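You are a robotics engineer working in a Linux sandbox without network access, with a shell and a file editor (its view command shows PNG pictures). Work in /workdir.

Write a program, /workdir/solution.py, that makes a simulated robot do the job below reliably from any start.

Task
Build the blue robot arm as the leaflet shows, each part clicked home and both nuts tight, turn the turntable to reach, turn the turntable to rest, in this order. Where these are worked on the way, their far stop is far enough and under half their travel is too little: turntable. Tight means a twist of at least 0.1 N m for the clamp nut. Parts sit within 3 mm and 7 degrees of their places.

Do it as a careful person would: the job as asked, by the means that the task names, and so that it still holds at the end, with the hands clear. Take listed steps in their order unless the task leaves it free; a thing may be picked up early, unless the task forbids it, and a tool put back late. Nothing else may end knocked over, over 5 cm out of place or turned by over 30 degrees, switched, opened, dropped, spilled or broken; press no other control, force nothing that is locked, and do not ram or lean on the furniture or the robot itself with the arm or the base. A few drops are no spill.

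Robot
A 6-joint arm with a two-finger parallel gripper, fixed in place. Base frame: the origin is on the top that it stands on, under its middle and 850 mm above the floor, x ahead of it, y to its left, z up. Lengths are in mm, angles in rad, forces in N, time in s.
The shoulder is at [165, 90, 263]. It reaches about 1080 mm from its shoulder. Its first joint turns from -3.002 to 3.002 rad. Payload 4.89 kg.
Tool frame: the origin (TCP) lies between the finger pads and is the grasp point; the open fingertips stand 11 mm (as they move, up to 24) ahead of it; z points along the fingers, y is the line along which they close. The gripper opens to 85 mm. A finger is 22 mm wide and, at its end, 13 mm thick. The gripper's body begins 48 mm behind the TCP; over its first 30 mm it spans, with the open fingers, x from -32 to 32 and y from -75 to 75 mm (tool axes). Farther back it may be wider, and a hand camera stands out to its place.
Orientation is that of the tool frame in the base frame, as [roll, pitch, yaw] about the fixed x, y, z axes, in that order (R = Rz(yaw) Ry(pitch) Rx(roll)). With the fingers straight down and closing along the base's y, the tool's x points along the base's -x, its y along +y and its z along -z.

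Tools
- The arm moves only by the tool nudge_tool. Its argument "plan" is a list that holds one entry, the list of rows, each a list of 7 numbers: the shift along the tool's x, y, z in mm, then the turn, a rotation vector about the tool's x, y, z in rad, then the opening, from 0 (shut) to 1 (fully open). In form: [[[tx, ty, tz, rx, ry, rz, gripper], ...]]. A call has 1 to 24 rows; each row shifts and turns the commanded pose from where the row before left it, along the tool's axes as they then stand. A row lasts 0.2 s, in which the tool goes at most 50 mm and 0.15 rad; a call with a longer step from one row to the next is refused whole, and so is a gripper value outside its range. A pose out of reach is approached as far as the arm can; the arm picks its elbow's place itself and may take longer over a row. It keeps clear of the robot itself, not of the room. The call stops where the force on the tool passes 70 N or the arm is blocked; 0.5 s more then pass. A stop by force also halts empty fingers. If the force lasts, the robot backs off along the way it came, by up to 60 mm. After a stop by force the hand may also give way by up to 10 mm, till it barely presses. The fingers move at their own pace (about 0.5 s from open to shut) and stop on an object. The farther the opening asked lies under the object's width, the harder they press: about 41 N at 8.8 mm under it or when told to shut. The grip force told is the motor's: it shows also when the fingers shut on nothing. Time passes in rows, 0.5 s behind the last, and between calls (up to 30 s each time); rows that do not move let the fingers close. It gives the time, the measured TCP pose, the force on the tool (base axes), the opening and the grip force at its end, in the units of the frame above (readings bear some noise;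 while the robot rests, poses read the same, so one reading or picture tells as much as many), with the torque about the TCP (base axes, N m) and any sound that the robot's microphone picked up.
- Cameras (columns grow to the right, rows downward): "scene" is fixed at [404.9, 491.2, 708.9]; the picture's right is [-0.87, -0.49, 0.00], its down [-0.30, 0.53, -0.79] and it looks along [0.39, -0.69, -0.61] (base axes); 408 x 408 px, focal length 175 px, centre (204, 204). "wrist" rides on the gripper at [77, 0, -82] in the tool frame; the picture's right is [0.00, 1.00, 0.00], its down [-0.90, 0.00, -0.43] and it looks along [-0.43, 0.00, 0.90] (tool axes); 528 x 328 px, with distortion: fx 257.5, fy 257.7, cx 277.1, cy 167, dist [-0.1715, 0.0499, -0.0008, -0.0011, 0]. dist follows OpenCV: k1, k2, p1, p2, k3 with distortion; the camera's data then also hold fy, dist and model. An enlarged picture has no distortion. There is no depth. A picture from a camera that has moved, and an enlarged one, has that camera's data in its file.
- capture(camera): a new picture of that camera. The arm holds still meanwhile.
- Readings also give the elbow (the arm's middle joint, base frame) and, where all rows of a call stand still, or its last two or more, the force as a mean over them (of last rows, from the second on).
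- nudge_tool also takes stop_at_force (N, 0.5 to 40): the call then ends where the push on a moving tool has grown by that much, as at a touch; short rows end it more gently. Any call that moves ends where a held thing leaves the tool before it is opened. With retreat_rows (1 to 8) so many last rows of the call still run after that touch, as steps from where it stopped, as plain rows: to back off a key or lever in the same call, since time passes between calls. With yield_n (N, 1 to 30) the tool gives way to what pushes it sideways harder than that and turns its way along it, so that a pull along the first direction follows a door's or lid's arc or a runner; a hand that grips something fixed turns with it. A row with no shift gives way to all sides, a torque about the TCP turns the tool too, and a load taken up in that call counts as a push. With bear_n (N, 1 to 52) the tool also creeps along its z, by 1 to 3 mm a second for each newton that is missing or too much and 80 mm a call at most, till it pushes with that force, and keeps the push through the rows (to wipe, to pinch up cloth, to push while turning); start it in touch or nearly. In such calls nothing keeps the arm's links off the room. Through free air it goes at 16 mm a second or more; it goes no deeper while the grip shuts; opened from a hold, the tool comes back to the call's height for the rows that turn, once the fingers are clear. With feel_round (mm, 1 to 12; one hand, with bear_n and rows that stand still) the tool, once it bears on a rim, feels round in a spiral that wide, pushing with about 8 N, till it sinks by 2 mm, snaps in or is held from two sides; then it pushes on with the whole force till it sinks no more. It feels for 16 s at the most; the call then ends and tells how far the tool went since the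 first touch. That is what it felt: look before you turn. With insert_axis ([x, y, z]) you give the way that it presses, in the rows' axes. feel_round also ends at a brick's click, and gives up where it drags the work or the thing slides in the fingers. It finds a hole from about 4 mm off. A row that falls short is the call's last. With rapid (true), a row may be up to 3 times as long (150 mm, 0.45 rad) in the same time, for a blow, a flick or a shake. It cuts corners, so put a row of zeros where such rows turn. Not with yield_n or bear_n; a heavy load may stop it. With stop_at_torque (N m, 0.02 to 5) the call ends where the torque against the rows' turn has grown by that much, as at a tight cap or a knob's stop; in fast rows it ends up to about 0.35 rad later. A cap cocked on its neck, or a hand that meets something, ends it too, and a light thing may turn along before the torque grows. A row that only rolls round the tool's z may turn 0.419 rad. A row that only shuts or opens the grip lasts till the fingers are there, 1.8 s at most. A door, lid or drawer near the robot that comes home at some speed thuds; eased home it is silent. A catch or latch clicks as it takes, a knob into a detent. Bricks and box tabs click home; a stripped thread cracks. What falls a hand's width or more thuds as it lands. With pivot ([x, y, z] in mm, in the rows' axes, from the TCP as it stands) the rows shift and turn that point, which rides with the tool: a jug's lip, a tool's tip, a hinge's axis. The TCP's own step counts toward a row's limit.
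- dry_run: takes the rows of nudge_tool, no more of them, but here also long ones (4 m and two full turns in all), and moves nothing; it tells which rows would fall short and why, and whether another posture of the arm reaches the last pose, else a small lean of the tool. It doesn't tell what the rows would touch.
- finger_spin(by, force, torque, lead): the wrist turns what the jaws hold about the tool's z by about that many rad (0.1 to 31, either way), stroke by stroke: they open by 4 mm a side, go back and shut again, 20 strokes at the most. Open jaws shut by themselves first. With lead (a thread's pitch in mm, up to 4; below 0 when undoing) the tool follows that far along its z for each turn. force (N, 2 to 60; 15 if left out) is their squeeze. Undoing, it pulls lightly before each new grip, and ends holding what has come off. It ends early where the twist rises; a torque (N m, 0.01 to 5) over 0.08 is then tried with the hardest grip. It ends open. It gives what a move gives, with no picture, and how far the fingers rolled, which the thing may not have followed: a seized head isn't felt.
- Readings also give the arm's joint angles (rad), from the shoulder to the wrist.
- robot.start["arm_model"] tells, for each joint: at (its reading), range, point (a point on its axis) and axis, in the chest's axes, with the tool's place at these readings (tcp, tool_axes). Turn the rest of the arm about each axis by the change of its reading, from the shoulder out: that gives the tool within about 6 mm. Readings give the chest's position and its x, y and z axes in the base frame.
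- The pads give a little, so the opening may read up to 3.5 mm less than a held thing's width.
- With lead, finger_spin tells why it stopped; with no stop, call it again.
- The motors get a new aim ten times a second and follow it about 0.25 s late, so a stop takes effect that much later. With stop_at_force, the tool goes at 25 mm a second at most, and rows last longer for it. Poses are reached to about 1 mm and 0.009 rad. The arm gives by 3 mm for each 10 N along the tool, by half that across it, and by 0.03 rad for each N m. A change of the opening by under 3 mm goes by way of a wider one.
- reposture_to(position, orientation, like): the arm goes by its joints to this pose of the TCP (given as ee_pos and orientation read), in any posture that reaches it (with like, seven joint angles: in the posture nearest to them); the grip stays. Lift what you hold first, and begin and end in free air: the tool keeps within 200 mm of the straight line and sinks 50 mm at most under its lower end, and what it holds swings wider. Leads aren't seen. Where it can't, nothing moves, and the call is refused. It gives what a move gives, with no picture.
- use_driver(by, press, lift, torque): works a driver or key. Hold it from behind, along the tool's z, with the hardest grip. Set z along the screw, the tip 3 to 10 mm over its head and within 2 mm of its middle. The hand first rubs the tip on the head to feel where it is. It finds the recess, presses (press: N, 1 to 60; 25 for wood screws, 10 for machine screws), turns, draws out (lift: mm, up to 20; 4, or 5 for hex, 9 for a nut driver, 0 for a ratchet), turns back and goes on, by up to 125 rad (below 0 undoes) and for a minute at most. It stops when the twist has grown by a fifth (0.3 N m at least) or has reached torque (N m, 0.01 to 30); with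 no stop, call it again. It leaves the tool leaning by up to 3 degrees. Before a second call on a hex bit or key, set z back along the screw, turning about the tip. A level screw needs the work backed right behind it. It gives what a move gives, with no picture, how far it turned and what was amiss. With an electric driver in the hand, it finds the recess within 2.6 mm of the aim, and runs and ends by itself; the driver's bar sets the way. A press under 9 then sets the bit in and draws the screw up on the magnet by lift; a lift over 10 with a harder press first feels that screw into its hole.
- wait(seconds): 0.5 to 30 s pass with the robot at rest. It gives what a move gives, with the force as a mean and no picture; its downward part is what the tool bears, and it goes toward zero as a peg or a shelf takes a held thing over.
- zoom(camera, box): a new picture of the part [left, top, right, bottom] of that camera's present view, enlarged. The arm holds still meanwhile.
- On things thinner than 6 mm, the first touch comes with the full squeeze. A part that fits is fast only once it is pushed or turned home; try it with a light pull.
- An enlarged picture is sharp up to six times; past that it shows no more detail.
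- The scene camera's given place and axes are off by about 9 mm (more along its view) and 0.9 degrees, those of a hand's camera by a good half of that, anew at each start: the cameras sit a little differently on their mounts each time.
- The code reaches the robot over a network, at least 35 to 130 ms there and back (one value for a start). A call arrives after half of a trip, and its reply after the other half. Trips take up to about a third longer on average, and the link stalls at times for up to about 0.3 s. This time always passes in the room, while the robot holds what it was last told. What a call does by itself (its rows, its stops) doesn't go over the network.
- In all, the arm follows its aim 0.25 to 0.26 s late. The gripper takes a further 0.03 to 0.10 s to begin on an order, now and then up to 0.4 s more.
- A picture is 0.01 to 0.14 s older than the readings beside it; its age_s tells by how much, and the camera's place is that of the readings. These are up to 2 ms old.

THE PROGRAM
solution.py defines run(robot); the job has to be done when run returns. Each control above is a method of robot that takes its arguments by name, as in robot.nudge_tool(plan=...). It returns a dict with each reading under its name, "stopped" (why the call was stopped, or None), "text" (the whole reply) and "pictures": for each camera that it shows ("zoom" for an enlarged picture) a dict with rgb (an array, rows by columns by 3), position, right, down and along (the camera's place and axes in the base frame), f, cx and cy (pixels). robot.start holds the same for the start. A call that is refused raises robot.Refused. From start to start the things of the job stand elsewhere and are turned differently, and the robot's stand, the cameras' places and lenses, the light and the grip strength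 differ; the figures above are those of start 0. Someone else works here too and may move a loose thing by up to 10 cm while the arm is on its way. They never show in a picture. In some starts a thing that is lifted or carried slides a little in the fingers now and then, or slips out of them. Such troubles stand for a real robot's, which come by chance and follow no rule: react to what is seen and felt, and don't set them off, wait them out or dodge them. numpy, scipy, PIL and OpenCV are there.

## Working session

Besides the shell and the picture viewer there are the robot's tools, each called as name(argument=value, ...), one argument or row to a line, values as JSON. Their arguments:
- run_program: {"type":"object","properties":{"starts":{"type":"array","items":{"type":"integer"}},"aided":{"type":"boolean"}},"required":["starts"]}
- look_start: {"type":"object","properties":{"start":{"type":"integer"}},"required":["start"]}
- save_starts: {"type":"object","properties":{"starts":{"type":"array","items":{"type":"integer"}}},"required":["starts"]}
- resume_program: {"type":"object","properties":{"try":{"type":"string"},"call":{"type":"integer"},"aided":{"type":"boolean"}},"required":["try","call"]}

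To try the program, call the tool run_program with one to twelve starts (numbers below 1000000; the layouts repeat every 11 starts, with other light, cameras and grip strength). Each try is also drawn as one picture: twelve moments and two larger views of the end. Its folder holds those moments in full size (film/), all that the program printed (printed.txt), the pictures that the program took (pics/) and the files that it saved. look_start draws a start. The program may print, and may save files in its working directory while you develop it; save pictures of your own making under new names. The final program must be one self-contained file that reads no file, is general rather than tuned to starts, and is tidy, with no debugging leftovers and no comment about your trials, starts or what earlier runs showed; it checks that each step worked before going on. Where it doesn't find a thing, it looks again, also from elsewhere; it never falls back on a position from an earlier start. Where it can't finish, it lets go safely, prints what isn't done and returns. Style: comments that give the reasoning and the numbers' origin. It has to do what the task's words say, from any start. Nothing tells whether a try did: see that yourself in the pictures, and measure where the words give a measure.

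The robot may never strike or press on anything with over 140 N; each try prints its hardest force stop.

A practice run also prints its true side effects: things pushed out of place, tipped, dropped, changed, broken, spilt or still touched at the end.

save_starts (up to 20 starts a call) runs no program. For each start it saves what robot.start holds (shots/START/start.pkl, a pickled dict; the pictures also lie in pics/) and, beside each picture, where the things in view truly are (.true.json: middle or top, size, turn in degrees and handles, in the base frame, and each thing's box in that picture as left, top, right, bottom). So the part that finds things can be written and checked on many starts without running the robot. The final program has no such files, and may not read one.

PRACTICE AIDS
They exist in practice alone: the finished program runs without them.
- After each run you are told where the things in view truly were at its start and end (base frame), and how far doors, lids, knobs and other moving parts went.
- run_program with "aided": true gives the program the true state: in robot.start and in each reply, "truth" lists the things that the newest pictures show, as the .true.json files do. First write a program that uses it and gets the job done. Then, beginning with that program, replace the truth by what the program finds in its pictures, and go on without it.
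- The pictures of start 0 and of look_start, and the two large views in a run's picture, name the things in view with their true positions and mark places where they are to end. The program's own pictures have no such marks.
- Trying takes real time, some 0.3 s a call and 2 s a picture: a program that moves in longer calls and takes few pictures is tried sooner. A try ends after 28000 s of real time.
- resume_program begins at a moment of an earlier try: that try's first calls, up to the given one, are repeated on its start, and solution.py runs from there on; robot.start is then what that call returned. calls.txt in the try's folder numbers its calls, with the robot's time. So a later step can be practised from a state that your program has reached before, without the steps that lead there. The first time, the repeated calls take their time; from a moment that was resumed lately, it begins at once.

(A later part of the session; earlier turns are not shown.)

```bash
cd /workdir && cat src/h_job.py
```

```text
# ---------------------------------------------------------------- the job

PITCH = 0.8                   # of the M5 studs
TIGHT_TWIST = 0.11            # N m; a nut is tight from 0.1 on


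class Job:
    def __init__(self, robot):
        self.arm, self.bench = Robot(robot), Bench()
        self.held = self.H = self.grip = None     # the part in the hand, its pose in the tool's frame, and the grasp's number
        self.reached = self.rested = False
        self.doubts = []

    # ------------------------------------------------------------ moving

    def check_hold(self):
        part = self.held
        if part and (self.arm.width < part.grasps.width[self.grip] - 5 or "left the tool" in (self.arm.stopped or "")):
            part.T, self.held = self.bench.laid(part, (self.arm.T @ self.H)[:3, :3], self.arm.T[:3, 3]), None
            raise Setback("it slipped out of the fingers")

    def travel(self, goal):
        """Goes to a tool pose by a free way."""
        arm = self.arm
        if self.held:
            bodies = [(np.eye(4), swept(round(arm.width))), (self.H, self.held.solid.boxes)]
        else:
            bodies = [(np.eye(4), swept(round(min(arm.width, arm.aim)), round(abs(arm.width - arm.aim))))]
        stops = Space(self.bench, [self.held], arm.T[:3, 3]).route(arm.T, goal, bodies)
        if stops is None:
            raise Setback("no free way was found")
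        for stop in stops:
            arrived = arm.move(stop)
            self.check_hold()
            if not arrived:
                raise Setback(f"the arm stopped on its way: {arm.stopped}")

    def visit(self, target, distance, rolls=(0,), acrosses=(0,), **wishes):
        """Brings the camera before a point; tells whether there is a free place for it."""
        T = Space(self.bench).stance(target, distance, rolls, acrosses, **wishes)
        if T is not None:
            self.arm.aim = self.arm.aim if self.held else FULL
            self.travel(T)
        return T is not None

    # ------------------------------------------------------------ looking

    def close_looks(self, target, size, distance=210):
        """Two views of a point along sight lines that lie well apart."""
        views, sight = [], None
        for _ in range(2):
            if any(self.visit(target, far, (0, 1.5, -1.5), (0, 0.45, -0.45), unlike=sight) for far in (distance, 1.5 * distance)):
                views.append(self.arm.look(target, size))
                sight = target - views[-1].camera[:3, 3]
        if not views:
            raise Setback("the camera cannot be brought there")
        return views

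    def find_base(self):
        """Finds the base by its blue turntable, from high over the bench ahead, then to either side."""
        arm = self.arm
        arm.move(within_reach(raised(arm.T, max(0, 400 - arm.T[2, 3]))))
        for bearing in (0, -0.5, 0.5, -1, 0):
            outward = level(bearing)
            arm.move(tool_pose(FIRST_AXIS + 520 * outward + 250 * Z, 0.45 * outward - Z, 0))
            sketch = Sketch(arm.look(FIRST_AXIS + 720 * outward - 263 * Z, 2000, balance=True), 2.5)
            spots = [sketch.rays_end(seed, DECK) for seed in sketch.blobs("blue", 6000)]
            spots = [spot for spot in spots if np.linalg.norm(spot - FIRST_AXIS) < 1200][:4]
            T, support = max((spot_stand(arm.look(spot, 260, balance=True)) for spot in spots), key=score_of, default=(None, 0))
            if support > FAIR:
                self.bench.set_stand(T, T)
                if self.calibrate():
                    return
        raise Stuck("the base was not found")

    def seek_base(self):
        """Finds the base anew when it is not as it was: someone may have moved it."""
        last = self.bench.base[:3, 3]
        if not any(self.visit(last, 520, (roll,)) and self.bench.spot_work(self.arm.look(last, 440)) for roll in (0, 1.5, -1.5)):
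            raise Stuck("the base is no longer to be found")

    def look_at_work(self, point, size, distance):
        """Two views of a point (in the turntable's frame) in which the base and the turntable have been followed."""
        for _ in range(2):
            views = self.close_looks(apply(self.bench.turntable, point), size, distance)
            if self.bench.track(views, True, WIDELY) > FAIR:
                break
            self.seek_base()
        return views

    def calibrate(self):
        """The camera sits up to a centimetre off its told place. Views of the base that differ in distance, in roll
        and in where it lies in the picture tell that from the base's own place."""
        target, views = self.bench.base[:3, 3] + 60 * Z, []
        for distance, roll, across in ((400, 0, 0), (270, 0, 0.55), (180, 0, 0), (270, 1.6, -0.5), (220, -1.6, 0), (270, -1.6, 0.5)):
            if self.visit(target, distance, (roll,), (across,)):
                views.append(self.arm.look(target, 140))
        if len(views) < 4:
            return False
        T, supports = calibrate(SOLIDS["stand"], self.bench.base, views)
        if sorted(supports)[1] < 0.8 * SURE:      # glare may spoil one view
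            self.arm.mount[:] = np.eye(4)
            return False
        self.bench.set_stand(T, T)
        return True

    def bring_base_near(self):
        """The nuts are spun with the hand upright, which the arm can do to 915 mm from its first axis. A base that
        stands too far off for that is slid nearer by its servo cradle (48 mm wide), though less than 5 cm."""
        arm, bench = self.arm, self.bench
        first = bench.base[:3, 3]
        inward = (FIRST_AXIS - first) * (1, 1, 0)
        way = min(44, np.linalg.norm(inward) - 845)
        if way < 20:
            return
        grips = [within_reach(bench.turntable @ pose((0, -3, 70.7 + fingertip(48)), axes(-Z, side * Y))) for side in SIDES]
        grip = min(grips, key=lambda T: abs(roll_of(T) + 0.5))
        arm.aim = 48 + ROOM
        self.travel(within_reach(raised(grip, 35)))
        if arm.move(grip, step=5, stop_at_force=6) or gap(arm.T, grip)[0] < 2:
            arm.open(0)
            start, goal = arm.T, shifted(arm.T, way * unit(inward))
            for _ in range(3):        # the arm gives by some mm under the 12 N that it takes
                if gap(arm.T, goal)[0] < 2 or not arm.move(goal, step=3, stop_at_force=30):
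                    break
            moved = (arm.T[:3, 3] - start[:3, 3]) * (1, 1, 0)
            bench.set_stand(shifted(bench.base, moved), shifted(bench.turntable, moved))
        self.let_go(48 + ROOM)
        self.look_at_work(40 * Z, 200, 280)

    def find_board(self):
        """The parts lie on and round a plywood board before the base."""
        bench, views = self.bench, []
        for x in (-180, -420, 120):
            if self.visit(apply(bench.base, (x, -200, 0)), 620):
                views.append(self.arm.look(apply(bench.base, (x, -200, 0)), 2000))
                score, T = bench.spot_board(views)
                if score > 0.6:
                    bench.board = T
                    return
        raise Stuck("the parts board was not found")

    def tiles(self, rings):
        """Views 230 x 370 mm large that overlap along the board: first of the board itself, then of what is round it."""
        bench, views = self.bench, []
        spots = [[(x, 0, 0) for x in range(-340, 341, 170)] + [(x, 0, 0.4) for x in range(255, -256, -170)],
                 [(x, y, 0) for y in (-190, 190) for x in range(-425, 426, 170)] + [(510, 0, 0), (-510, 0, 0)]]
        for x, y, across in itertools.chain(*spots[:rings]):
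            target = apply(bench.board, (x, y, 0))
            with contextlib.suppress(Setback):        # the tiles overlap, so one that can't be reached may be left out
                if self.visit(target, 400, acrosses=(across,)):
                    views.append(self.arm.look(target, 230))
        return views

    def survey(self, views):
        """Brings what is known of the loose parts up to date with these views."""
        bench = self.bench
        for part in bench.loose():
            if part.T is not None and any(view.inside(view.project(part.middle)[0], 25) for view in views):
                T, support = bench.measure(part, part.T, views, (4, 2, 1.5))
                part.T = T if support > FAIR else None
        bench.search([part for part in bench.loose() if part.T is None], views)

    def find_parts(self):
        views = self.tiles(1)
        self.bench.fit_board(views)
        self.survey(views)

    def locate(self, part):
        """Measures a part from close by. If it isn't where it was, it is sought round there, then farther and farther."""
        bench, last = self.bench, None if part.T is None else part.middle
        for rings in (None, 0, 1, 2, 2):
            if rings is not None:
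                part.T = None
                if rings or last is not None:
                    self.survey(self.tiles(rings) if rings else self.close_looks(last * (1, 1, 0), 270, 330))
            if part.T is None:
                continue
            seemed = part.middle
            views = self.close_looks(seemed, part.size)
            part.T, support = bench.examine(part, views)
            if support < PLAIN:
                T = part.T
                if bench.search([part], views, PLAIN)[part] > 1.1 * support:
                    T, support = bench.examine(part, views)
                part.T = T
            if support > 0.8 * SURE:
                return views if np.linalg.norm(part.middle - seemed) < 12 else self.locate(part)
            if rings is not None:
                part.not_at.append(seemed)
        part.T = None
        raise Stuck(f"the {part.name} was not found")

    def regard(self, view):
        """Sees where the held part is between the pads.

        One picture tells little along its sight line. So a small shift is taken to lie across that line; a large one
        is a slide, which goes straight down, or a swing about the pads.
        """
        arm, solid = self.arm, self.held.solid
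        T, pads, close = arm.T @ self.H, apply(arm.T, Z * (fingertip(arm.width) - 4)), arm.T[:3, 1]
        sight, down = (pose(pads, axes(way - close * (way @ close), cross(close, way))) for way in (pads - view.camera[:3, 3], -Z))
        P, support = fit(solid, T, [view], (1.5, 1), (), (1, 0.3, 0.15, 0.01, 0.015, 0.01), sight)
        shifted_far = gap(P, T, apply(inv(T), pads))[0] > 1.2
        if shifted_far or support < SURE:
            slid, other = max((fit(solid, T, [view], (4, 2, 1), (), (0.3, 0.3, 5, 0.01, 0.15, 0.01), down,
                                   first=shifted(about(pads, swing * close) @ T, far * down[:3, 2]))
                               for far, swing in itertools.product((0, 4, 9), (0, -0.2, 0.2, -0.45, 0.45))), key=score_of)
            if other > support + (-0.03 if shifted_far else 0.1):
                P, support = slid, other
        if support > 0.7 * FAIR:
            self.H = inv(arm.T) @ P

    def inspect(self):
        """Looks over all that has been built; what has come off counts as loose again. Tells whether all sits."""
        bench, shares = self.bench, {"base": 1.0, "turntable": 1.0}
        built, split = [part for part in bench.parts if part.seated], bench.parts.index(bench.named("upper arm"))
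        for group, low in ((bench.parts[:split], True), (bench.parts[split:], False)):
            parts = [part for part in group if part.seated]
            if not parts:
                continue
            corners = np.vstack([apply(inv(bench.turntable) @ part.T, part.solid.corners) for part in parts])
            middle, size = (corners.min(0) + corners.max(0)) / 2, 0.7 * np.linalg.norm(np.ptp(corners, axis=0)) + 30
            if low:
                views = self.look_at_work(middle, max(size, 160), 300)
            else:
                views = self.close_looks(apply(bench.turntable, middle), size, 300)
                bench.track(views, False, WIDELY)
            shares.update({part.name: bench.in_seat(part, views) for part in parts})
        # A part that shows well in its seat vouches for the one that carries it, which may be all but hidden by now.
        for part in reversed(built):
            if shares[part.name] > FAIR:
                shares[part.carrier] = 1.0
        for part in built:
            shares[part.name] = min(shares[part.name], shares.get(part.carrier, 0.0))
            part.seated = shares[part.name] > FAINT
        return all(part.seated for part in built)

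    # ------------------------------------------------------------ handling

    def take(self, part, step, views):
        """Grips a part as planned, after a last look from right before it."""
        arm, bench, grasps = self.arm, self.bench, part.grasps
        G, width = grasps.G[step.g], grasps.width[step.g]
        arm.aim = min(FULL, width + step.room)
        self.travel(drawn_back(step.T @ G, APPROACH))
        view = arm.look(part.middle, part.size)
        blockers = bench.things(but=[part])
        T, support = fit(part.solid, part.T, [view], (4, 2, 1.5), blockers, (4, 4, 0.05, 0.004, 0.004, 0.1))
        if support < 0.6 * FAIR or gap(T, part.T, part.solid.centre)[0] > 3 or (gap(T, part.T)[1] > 0.08 and not part.threaded):
            raise Setback("it no longer lies where it did")
        T, _ = fit(part.solid, part.T, views + [view], (1.5, 1), blockers, (1, 1, 0.05, 0.004, 0.004, 1e-3 if part.threaded else 0.03))
        part.T = T @ inv(part.T) @ step.T
        goal = part.T @ G
        arm.settle(drawn_back(goal, 20), within=(0.6, 0.008))
        if arm.move(goal, step=4, stop_at_force=6) and gap(arm.T, goal)[0] > 0.7:
            arm.move(goal, stop_at_force=6)
        if gap(arm.T, goal)[0] > 2.5:
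            arm.move(drawn_back(goal, APPROACH), step=10)
            raise Setback("the fingers met something on their way to it")
        arm.open(0)
        if not -4.5 < arm.width - width < 3:
            shut = arm.width
            self.let_go(width + step.room)
            raise Setback(f"the fingers shut to {shut:.0f} mm on it, not to {width:.0f}")
        # The pads centre and align the part; only its place between them is left as it was.
        off = inv(arm.T) @ goal
        self.held, self.grip, self.H = part, step.g, pose(off[:3, 3] * (1, 0, 1), rotvec(off) * Y) @ inv(G)
        if step.twist:
            self.let_go(width + ROOM)
        elif self.is_fast():
            if part.threaded:
                self.tighten()
            self.leave_seated(part)
        else:
            arm.move(raised(arm.T, 35), step=10)
            self.check_hold()

    def is_fast(self):
        """Tries a held part that stands in its seat with a light pull: it may have clicked unheard."""
        arm, part, start = self.arm, self.held, self.arm.T
        off = apply(arm.T @ self.H, part.solid.centre) - apply(self.bench.seat_of(part), part.solid.centre)
        if np.hypot(*off[:2]) > 5 or not -10 < off[2] < part.depth:
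            return False
< truncated lines 285-312 >
...oom to put it down")
            leaving, lying = place
            self.travel(raised(leaving @ inv(H), 20))
            self.regard(arm.look(apply(arm.T @ H, part.solid.centre), part.size))
            if np.all(np.less(gap(H, self.H, part.solid.centre), (2, 0.08))):
                break
        stands = apply(leaving, part.solid.corners)[:, 2].min() < BOARD[2] + 0.1       # else it has to fall a few mm
        arm.move(raised(arm.T, -24 if stands else -20), step=2.5, stop_at_force=3)
        # A part that is to topple needs room to do so between the fingers.
        topples = all(angle(leaving[2, :3], (lying @ S)[2, :3]) > 0.2 for S in part.symmetries)
        wide = topples and Space(self.bench, [part], arm.T[:3, 3]).clearance(arm.T, swept(width, 40, APPROACH)) > 3
        self.let_go(width + (40 if wide else ROOM), 2 * APPROACH if topples else APPROACH)
        part.T = lying

    def insert(self, planner):
        """Brings the held part over its seat, lines it up by one picture of both, and puts it home."""
        arm, bench, part = self.arm, self.bench, self.held
        way_round, width = inv(planner.seat) @ planner.at_seat(self.grip)[0], part.grasps.width[self.grip]
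        base = "only" if part.carrier == "base" else False

        def goal(height):
            return raised(bench.seat_of(part) @ way_round @ inv(self.H), height)

        for _ in range(4):
            self.travel(goal(part.depth + HOVER))
            aim = goal(0)
            view = arm.look(bench.seat_of(part)[:3, 3] + (part.depth + 10) * Z, max(110, part.size + 20))
            self.regard(view)
            lost = all(bench.track([view], base, reaches, [(part.solid, arm.T @ self.H)]) < FAIR for reaches in (CLOSELY, WIDELY))
            if lost:
                self.seek_base()
            if part.threaded and (np.hypot(*self.H[:2, 3]) > 1.3 or gap(self.H, inv(part.grasps.G[self.grip]))[0] > 3.5):
                raise Setback("it has slid too far in the fingers to be spun")
            if lost or np.any(np.greater(gap(aim, goal(0)), (3, 0.06))):
                if Space(bench, [part], goal(0)[:3, 3]).grip_cost(goal(0), width, TIGHT, part.depth + 3) == np.inf:
                    raise Setback("as it is held now, the fingers would be in the way")
                continue
            arm.settle(goal(part.depth + 3), self.H[:3, 3], (0.35, 0.006))
            self.check_hold()
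            if self.screw_on() if part.threaded else (self.press_home() or (self.height() < 3 and self.is_fast())):
                return self.leave_seated(part)
            arm.move(raised(arm.T, part.depth + 6 - self.height()), step=3, stop_at_force=10)
            self.check_hold()
        raise Setback("it did not go into its seat")

    def height(self):
        """Of the held part over its seat."""
        return (self.arm.T @ self.H)[2, 3] - self.bench.seat_of(self.held)[2, 3]

    def bear(self, force, **options):
        """Pushes straight down with this force."""
        self.arm.send([self.arm.T] * 3, bear_n=force, insert_axis=[float(v) for v in -self.arm.T[2, :3]], **options)
        self.check_hold()

    def press_home(self):
        """Lowers the held part to a touch, then feels it in and pushes till it clicks. Tells whether it is home."""
        arm, part = self.arm, self.held
        overhang = np.linalg.norm((self.bench.seat_of(part) - self.bench.turntable)[:2, 3]) > 60 and part.carrier != "base"
        arm.has_heard("snap")
        touched = not arm.move(raised(arm.T, -self.height() - 5), step=1.5 if overhang else 2.5, stop_at_force=4)
        self.check_hold()
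        # Out on the forearm, more than 12 N could tip the base, which weighs little more than that.
        for force in (6, 9, 12) if overhang else (10, 15, 22):
            if arm.has_heard("snap") or (not part.clicks and touched and self.height() < 1.5):
                return True
            if not touched or self.height() < -6:
                return False
            self.bear(force, feel_round=2)
        return arm.has_heard("snap") or (not part.clicks and self.height() < 1.5)

    def screw_on(self):
        """Sets the held nut on its stud and screws it tight; tells whether it found the stud."""
        arm = self.arm
        # The thread takes it 4.4 mm over the bar; on the stud's end it would stand 6.2 mm over it.
        touched = not arm.move(raised(arm.T, 1.5 - self.height()), step=1.5, stop_at_force=3)
        self.check_hold()
        if touched and self.height() > 5.6:
            self.bear(5, feel_round=2)
        if touched:
            self.tighten()
        return touched

    def tighten(self):
        """Spins the held nut down its stud, clockwise from above, then turns it on with the hardest grip."""
        arm, nut, width = self.arm, self.held, self.held.grasps.width[self.grip]
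        seated = pose(self.bench.seat_of(nut)[:3, 3] + nut.grasps.G[self.grip][2, 3] * Z, arm.T[:3, :3])
        nut.T, self.held = arm.T @ self.H, None       # from here on the fingers keep letting go of it

        def spin(by, force, torque):
            text = arm.call("finger_spin", by=by, force=force, torque=torque, lead=PITCH)["text"]
            arm.aim = width + 8                       # as the call leaves the fingers
            if "nothing" in text:
                self.let_go(width + ROOM)
                raise Setback("it fell off its stud")
            # The tool follows the thread even while the pads slip on the nut, and may creep aside.
            arm.move(raised(seated, max(0, arm.T[2, 3] - seated[2, 3])))
            return "rose to the torque" in text

        def stands_twist():
            arm.open(0)
            arm.send([arm.T @ pose(turn=0.025 * k * Z) for k in range(1, 25)], stop_at_torque=TIGHT_TWIST)
            stood = "torque" in (arm.stopped or "")
            arm.open(width + 8)
            return stood

        # It runs freely for 6 turns, of which a call makes 2 or 3. On the bar the twist grows by 0.1 N m in 0.15 rad.
        # The pads slip at 0.006 N m for each newton of grip, so a weak grip gets it tight but never feels 0.2 N m.
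        down = 0
        for _ in range(8):
            if spin(31, 15, 0.06):
                down += 1
                spin(6, 60, 0.2)
                if stands_twist():
                    return
                if down == 3:
                    self.doubts.append(f"the {nut.name} is down, but the pads slip on it under {TIGHT_TWIST} N m")
                    return
        self.let_go(width + ROOM)
        raise Setback("it did not come down its stud")

    # ------------------------------------------------------------ building

    def plan(self, part, straight=True):
        """A planner and its first step for a part; the step is None if there is no way."""
        planner = Planner(self.bench, part)
        steps = (planner.first_step(straight, twist) for twist in (0, 0.35, -0.35, 0.7, -0.7))
        return planner, next(filter(None, steps), None)

    def handle(self, part, straight=True):
        """Takes a part one step on: into its seat, if that is allowed and can be done in one go."""
        views = self.locate(part)
        planner, step = self.plan(part, straight)
        if step is None:
            return self.make_room(part, planner)
        try:
            self.take(part, step, views)
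            if self.held and step.straight:
                self.insert(planner)
            elif self.held:
                self.park(planner)
        except Setback as setback:
            if "no longer lies" not in str(setback):
                part.grasps.spurn(step.g)
            raise

    def make_room(self, part, planner):
        """For a part that cannot be gripped where it lies: moves the loose part that is in the way, or else pushes
        the part itself into the open."""
        arm, bench = self.arm, self.bench
        skin = apply(part.T, part.solid.skin[::9])
        distance = {other: other.solid.distance(apply(inv(other.T), skin)).min()
                    for other in bench.loose() if other is not part and other.T is not None}
        near = sorted((other for other in distance if distance[other] < 40), key=distance.get)
        shove = None if near and Planner(bench, part, gone=near).first_step() else planner.shove()
        if shove is None:
            for other in near:
                if self.plan(other, False)[1]:
                    return self.handle(other, False)
            shove = planner.shove()
        if shove is None:
            raise Setback("no grip on it was found")
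        push, start, arm.aim = shove
        self.travel(drawn_back(start, APPROACH))
        if arm.move(start, step=4, stop_at_force=4):
            arm.move(shifted(start, push + 4 * unit(push)), step=4, stop_at_force=5)
            part.T = bench.tipped(part, shifted(part.T, (arm.T - start)[:3, 3] - 4 * unit(push)))
        arm.move(shifted(arm.T, -2 * unit(push)), drawn_back(arm.T, APPROACH), step=8)

    def next_part(self):
        """The part to handle next and whether it is to go into its seat. Before the arm rises and reaches out over
        the bench, the parts that would then be hard to get at are moved."""
        part, *later = self.bench.loose()
        if part.name == "upper arm":
            for other in later:
                if other.T is not None and not other.cleared and apply(inv(self.bench.base), other.middle)[1] > -150:
                    other.cleared = True
                    step = Planner(self.bench, other, self.bench.to_come(other), later[:later.index(other)] + [part]).first_step()
                    if step is None or step.cost > AGAIN + 4:
                        return other, False
        return part, True

    def recover(self):
        """After a setback: gets the hand empty and free, and what is known up to date."""
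        arm, part = self.arm, self.held
        if part:
            try:
                self.park(Planner(self.bench, part))
            except Setback:
                if self.held:
                    self.put_aside()
        elif arm.aim < arm.width:
            arm.open(min(FULL, arm.width + TIGHT))
        if arm.has_heard("pop"):
            self.inspect()

    def put_aside(self):
        """Sets the held part down as it hangs from the upright hand, on the emptiest spot of the board."""
        arm, part = self.arm, self.held
        over = within_reach(tool_pose(Space(self.bench, [part]).spots(part)[0] + 150 * Z, -Z, roll_of(arm.T)))
        try:
            self.travel(over)
        except Setback:       # then it feels its way there, high over the work
            arm.move(*(within_reach(raised(T, 330 - T[2, 3])) for T in (arm.T, over)), over, stop_at_force=6)
        lowest = apply(arm.T @ self.H, part.solid.corners)[:, 2].min()
        arm.move(raised(arm.T, BOARD[2] - 3 - lowest), step=4, stop_at_force=3)
        self.let_go(arm.width + ROOM)

    def build(self):
        tries = collections.Counter()
        while self.bench.loose() or not self.inspect():
            part, straight = self.next_part()
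            tries[part] += 1
            if tries[part] > 14:
                raise Stuck(f"the {part.name} could not be put in")
            try:
                self.handle(part, straight)
                if self.arm.has_heard("pop"):
                    self.inspect()
            except Setback as setback:
                print(f"{part.name}: {setback}")
                with contextlib.suppress(Setback):
                    self.recover()

    # ------------------------------------------------------------ the turntable

    def astride(self, turned, lean, side):
        """The tool pose with the fingers on either side of the forearm's beam, 12 mm down, at this turntable angle."""
        bench = self.bench
        beam = bench.base @ pose(turn=turned * Z) @ inv(bench.turntable) @ bench.named("forearm").T
        z = unit(np.tan(lean) * unit((bench.base[:3, 3] - FIRST_AXIS) * (1, 1, 0)) - Z)
        return pose(apply(beam, (-56, 0, 10)) - z * fingertip(22), axes(z, side * beam[:3, 0]))

    def turn_to(self, goal):
        """Leads the built arm round to one of its stops between loose fingers, which put no twist on its joints."""
        arm, bench = self.arm, self.bench
        start, way = bench.turned, 1 if goal else -1
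        for lean, side in itertools.product(np.arange(0, 0.6, 0.1), SIDES):
            poses = [self.astride(turned, lean, side) for turned in np.linspace(-0.25, REACH + 0.25, 14)]
            if (all(links(T) is not None and links(drawn_back(T, APPROACH)) is not None for T in poses)
                    and abs(np.diff([roll_of(T) for T in poses])).max() < 1):
                break
        else:
            raise Stuck("the forearm cannot be reached all the way round")
        arm.aim = 22
        self.travel(drawn_back(self.astride(start, lean, side), APPROACH))
        if arm.move(self.astride(start, lean, side), step=3, stop_at_force=4):
            # The beam lags the fingers by about 0.07 rad. The last stretch goes at 3 mm a second, so as to touch gently.
            near = goal - way * 0.08
            if way * (near - start) > 0:
                arm.follow([self.astride(a, lean, side) for a in np.linspace(start, near, 2 + int(abs(near - start) / 0.04))], stop_at_force=7)
            else:
                near = start
            if not arm.stopped:
                arm.follow([self.astride(a, lean, side) for a in np.arange(near, goal + way * 0.2, way * 0.007)], stop_at_force=4)
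            arm.move(self.astride(goal, lean, side), step=2)
            bench.set_stand(bench.base, bench.base @ pose(turn=goal * Z))
        arm.move(drawn_back(arm.T, APPROACH), step=8)
        self.look_at_work((-60, 0, 120), 300, 380)
        return abs(bench.turned - goal) < 0.05

    def do(self):
        self.find_base()
        self.bring_base_near()
        self.find_board()
        self.find_parts()
        self.build()
        self.reached = any(self.turn_to(REACH) for _ in range(3))
        self.rested = any(self.turn_to(0) for _ in range(3))

    def finish(self):
        """Leaves the hand empty, open and clear of the work, and tells what is not done."""
        if self.held:
            self.put_aside()
        if self.bench.base is not None:
            with contextlib.suppress(Setback):
                self.visit(apply(self.bench.base, (-220, -220, 0)), 420)
        undone = ([f"the {part.name} is not in" for part in self.bench.loose()] + self.doubts
                  + ["the turntable was not turned to REACH"] * (not self.reached)
                  + ["the turntable was not turned back to REST"] * (not self.rested))
        print("Not done: " + "; ".join(undone) + "." if undone else "The arm is built, and was turned to REACH and back to REST.")


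def run(robot):
    job = Job(robot)
    try:
        job.do()
    except (Stuck, Setback, robot.Refused) as trouble:
        print(f"Giving up: {trouble}.")
    job.finish()
```

```bash
cd /workdir && sed -n 280,316p src/h_job.py; cat src/a_head.py src/b_solid.py
```

```text
        """Tries a held part that stands in its seat with a light pull: it may have clicked unheard."""
        arm, part, start = self.arm, self.held, self.arm.T
        off = apply(arm.T @ self.H, part.solid.centre) - apply(self.bench.seat_of(part), part.solid.centre)
        if np.hypot(*off[:2]) > 5 or not -10 < off[2] < part.depth:
            return False
        # The arm gives by 3 mm under the 10 N that would lift the base.
        came = arm.move(raised(start, 7), step=1, stop_at_force=5)
        self.check_hold()
        if not came:
            arm.move(start)
        return not came

    def leave_seated(self, part):
        """Lets go of a part that is home, and sees that it stays there."""
        self.let_go(part.grasps.width[self.grip] + TIGHT)
        part.T, part.seated = self.bench.seat_of(part), True
        if self.bench.in_seat(part, [self.arm.look(part.middle, part.size)]) < FAIR and not self.inspect():
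            raise Setback("it is not seen in its seat")

    def let_go(self, opening, back=APPROACH):
        arm = self.arm
        if self.held:
            self.held.T, self.held = arm.T @ self.H, None
        arm.open(min(FULL, opening))
        arm.move(within_reach(drawn_back(arm.T, back)), step=8)

    def park(self, planner):
        """Puts the held part down on the board."""
        arm, part, width = self.arm, self.held, self.held.grasps.width[self.grip]
        for _ in range(3):
            H, place = self.H, planner.parking(self.grip, self.H)
            if place is None:
                raise Setback("there is no room to put it down")
            leaving, lying = place
            self.travel(raised(leaving @ inv(H), 20))
            self.regard(arm.look(apply(arm.T @ H, part.solid.centre), part.size))
            if np.all(np.less(gap(H, self.H, part.solid.centre), (2, 0.08))):
"""Builds the kit's robot arm as its leaflet shows, then turns it to REACH and back to REST.

Lengths are in mm, angles in rad, forces in N. A pose is a 4 x 4 matrix.
"""
import collections
import contextlib
import functools
import itertools
import operator

import cv2
import numpy as np
from scipy.spatial import ConvexHull
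from scipy.spatial.transform import Rotation

X, Y, Z = np.eye(3)


# ---------------------------------------------------------------- poses

def unit(v):
    v = np.asarray(v, float)
    return v / np.sqrt((v * v).sum(-1, keepdims=True) + 1e-24)


def cross(a, b):
    """The cross product; for single vectors it is ten times as quick as numpy's."""
    return np.array([a[1] * b[2] - a[2] * b[1], a[2] * b[0] - a[0] * b[2], a[0] * b[1] - a[1] * b[0]])


def pose(position=(0, 0, 0), turn=(0, 0, 0)):
    """A pose from a position and a rotation vector or matrix."""
    T = np.eye(4)
    turn = np.asarray(turn, float)
    T[:3, :3] = turn if turn.ndim == 2 else cv2.Rodrigues(turn)[0]
    T[:3, 3] = position
    return T


def axes(z, x):
    """The rotation matrix with this z axis whose x axis is nearest to x."""
    z = unit(z)
    x = unit(x - z * np.dot(x, z))
    return np.array([x, cross(z, x), z]).T


def inv(T):
    return pose(-T[:3, :3].T @ T[:3, 3], T[:3, :3].T)


def apply(T, points):
    return np.asarray(points, float) @ T[:3, :3].T + T[:3, 3]


def rotvec(R):
    return cv2.Rodrigues(np.ascontiguousarray(R[:3, :3]))[0].ravel()


def shifted(T, by):
    return pose(by) @ T


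def raised(T, by):
    return shifted(T, by * Z)


def drawn_back(T, by):
    """A tool pose moved back along its own axis."""
    return T @ pose(-by * Z)


def planar(T):
    """The nearest pose that stands upright on the bench."""
    return pose((T[0, 3], T[1, 3], 0), heading(T[:3, 0]) * Z)


def about(point, turn):
    """The motion that turns things about this point."""
    return pose(point, turn) @ pose(-np.asarray(point, float))


def gap(A, B, point=(0, 0, 0)):
    """How far two poses of a thing are apart, at this point of it: (mm, rad)."""
    return np.linalg.norm(apply(A, point) - apply(B, point)), np.linalg.norm(rotvec(inv(A) @ B))


def angle(a, b):
    return np.arccos(np.clip(np.dot(unit(a), unit(b)), -1, 1))


def heading(v):
    return np.arctan2(v[1], v[0])


def wrap(a):
    return (a + np.pi) % (2 * np.pi) - np.pi


def level(a):
    """The level unit vector with this heading."""
    return np.array([np.cos(a), np.sin(a), 0.0])


# ---------------------------------------------------------------- solids

# Those up to black are rare enough on the bench to tell a part from its background.
COLOURS = ["blue", "green", "red", "purple", "orange", "gold", "black", "brass", "white", "grey", "wood", "hole", "hand"]


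class Piece:
    """A convex piece of a solid: its corners, colour and the radius that its edges are rounded by.

    A piece of colour "hole" stands for the mouth of a bore: it is seen, but cannot be touched.
    """

    def __init__(self, corners, colour, radius=0.3):
        self.corners, self.colour, self.radius = np.array(corners, float), colour, radius

    def moved(self, T):
        return Piece(apply(T, self.corners), self.colour, self.radius)

    def faces_and_edges(self):
        hull = ConvexHull(self.corners)
        planes = hull.equations
        edges = []
        for i, (simplex, neighbours) in enumerate(zip(hull.simplices, hull.neighbors)):
            for k, j in enumerate(neighbours):
                if j > i and planes[i, :3] @ planes[j, :3] < 0.9999:
                    edges.append((*np.delete(simplex, k), planes[i, :3], planes[j, :3]))
        first = np.unique(planes.round(4) + 0.0, axis=0, return_index=True)[1]
        return planes[first], edges, self.corners[hull.simplices]


def box(x, y, z, colour, radius=0.3):
    return Piece(list(itertools.product(x, y, z)), colour, radius)


def prism(outline, span, colour, axis=2, radius=0.3):
    """An outline in the two other axes, drawn out over span along this axis."""
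    return Piece([np.insert(np.array(p, float), axis, h) for p in outline for h in span], colour, radius)


def cylinder(centre, r, span, colour, axis=2, radius=0.2, sides=20):
    a = np.arange(sides) * 2 * np.pi / sides
    r = r * 2 / (1 + np.cos(np.pi / sides))       # the polygon straddles the circle
    return prism(np.add(centre, r * np.column_stack([np.cos(a), np.sin(a)])), span, colour, axis, radius)


def tenon(x, y, z, colour, chamfer=1.5, rise=2.5):
    """A box whose top is chamfered all round."""
    top = [(x[0] + chamfer, x[1] - chamfer), (y[0] + chamfer, y[1] - chamfer), (z[1],)]
    return Piece(list(itertools.product(x, y, (z[0], z[1] - rise))) + list(itertools.product(*top)), colour)


def wall(axis, inner, outer, span, z, colour, lead=(1.3, 2.0)):
    """A pocket's wall between inner and outer along this level axis, its inner top edge cut off as a lead-in."""
    step = np.sign(outer - inner) * lead[0]
    section = [(inner, z[0]), (outer, z[0]), (outer, z[1]), (inner + step, z[1]), (inner, z[1] - lead[1])]
    return prism(section, span, colour, 1 - axis, radius=0.2)


class Solid:
    """A union of convex pieces, with points along its edges (to see it by) and on its skin (to touch it by)."""

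    def __init__(self, pieces, spacing=1.5):
        self.pieces = pieces
        planes, rows, triangles = [], [], []
        for k, piece in enumerate(pieces):
            faces, edges, facets = piece.faces_and_edges()
            planes.append(faces)
            if piece.colour != "hole":
                triangles.extend(facets)
            for i, j, n1, n2 in edges:
                a, b = piece.corners[i], piece.corners[j]
                length = np.linalg.norm(b - a)
                count = max(1, int(length / spacing))
                for t in (np.arange(count) + 0.5) / count:
                    rows.append([*(a + t * (b - a)), *(b - a) / length, *n1, *n2, piece.radius, k, i, j, t])
        self.starts = np.cumsum([0] + [len(p) for p in planes[:-1]])
        self.planes = np.vstack(planes).astype(np.float32)
        self.owner = np.repeat(np.arange(len(pieces)), [len(p) for p in planes])
        self.colours = np.array([COLOURS.index(p.colour) for p in pieces])
        self.corners = np.vstack([p.corners for p in pieces])
        self.low, self.high = self.corners.min(0), self.corners.max(0)
        self.centre = (self.low + self.high) / 2
        self.reach = np.linalg.norm(self.corners - self.centre, axis=1).max()
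        rows = np.array(rows)
        self.edges = rows[self.distance(rows[:, :3]) > -0.05]
        self.triangles = np.array(triangles)
        self.boxes = np.array([(p.corners.min(0), p.corners.max(0)) for p in pieces])

    def skin(self):
        """Points about 2 mm apart all over the surface."""
        points = []
        for a, b, c in self.triangles:
            n = int(max(np.linalg.norm(b - a), np.linalg.norm(c - a), np.linalg.norm(c - b)) / 2) + 1
            u, v = np.nonzero(np.add.outer(np.arange(n + 1), np.arange(n + 1)) <= n)
            points.append(a + np.outer(u / n, b - a) + np.outer(v / n, c - a))
        points = np.vstack(points)
        points = points[np.unique(np.floor(points / 1.5 + 0.123), axis=0, return_index=True)[1]]
        return np.vstack([points[self.distance(points) > -0.05], self.corners])

    def distance(self, points):
        """From the surface, below 0 inside; near edges it is a little less than the true one."""
        heights = np.asarray(points, np.float32) @ self.planes[:, :3].T + self.planes[:, 3]
        return np.maximum.reduceat(heights, self.starts, axis=1).min(1)

    def cast(self, origin, rays, shrink=0.0):
        """Where unit rays from origin first meet the solid: their length (inf for a miss) and the face's number."""
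        height = (self.planes[:, :3] @ origin + self.planes[:, 3] + shrink).astype(np.float32)
        slope = self.planes[:, :3] @ rays.T.astype(np.float32)
        slope[slope == 0] = 1e-9
        t = -height[:, None] / slope
        entering = np.where(slope < 0, t, np.float32(0))
        enter = np.maximum.reduceat(entering, self.starts)
        leave = np.minimum.reduceat(np.where(slope < 0, np.float32(np.inf), t), self.starts)
        enter[(enter > leave) | (enter <= 0)] = np.inf
        length = enter.min(0)
        face = np.argmax((entering == length) & (self.owner[:, None] == enter.argmin(0)), axis=0)
        return length, face
```

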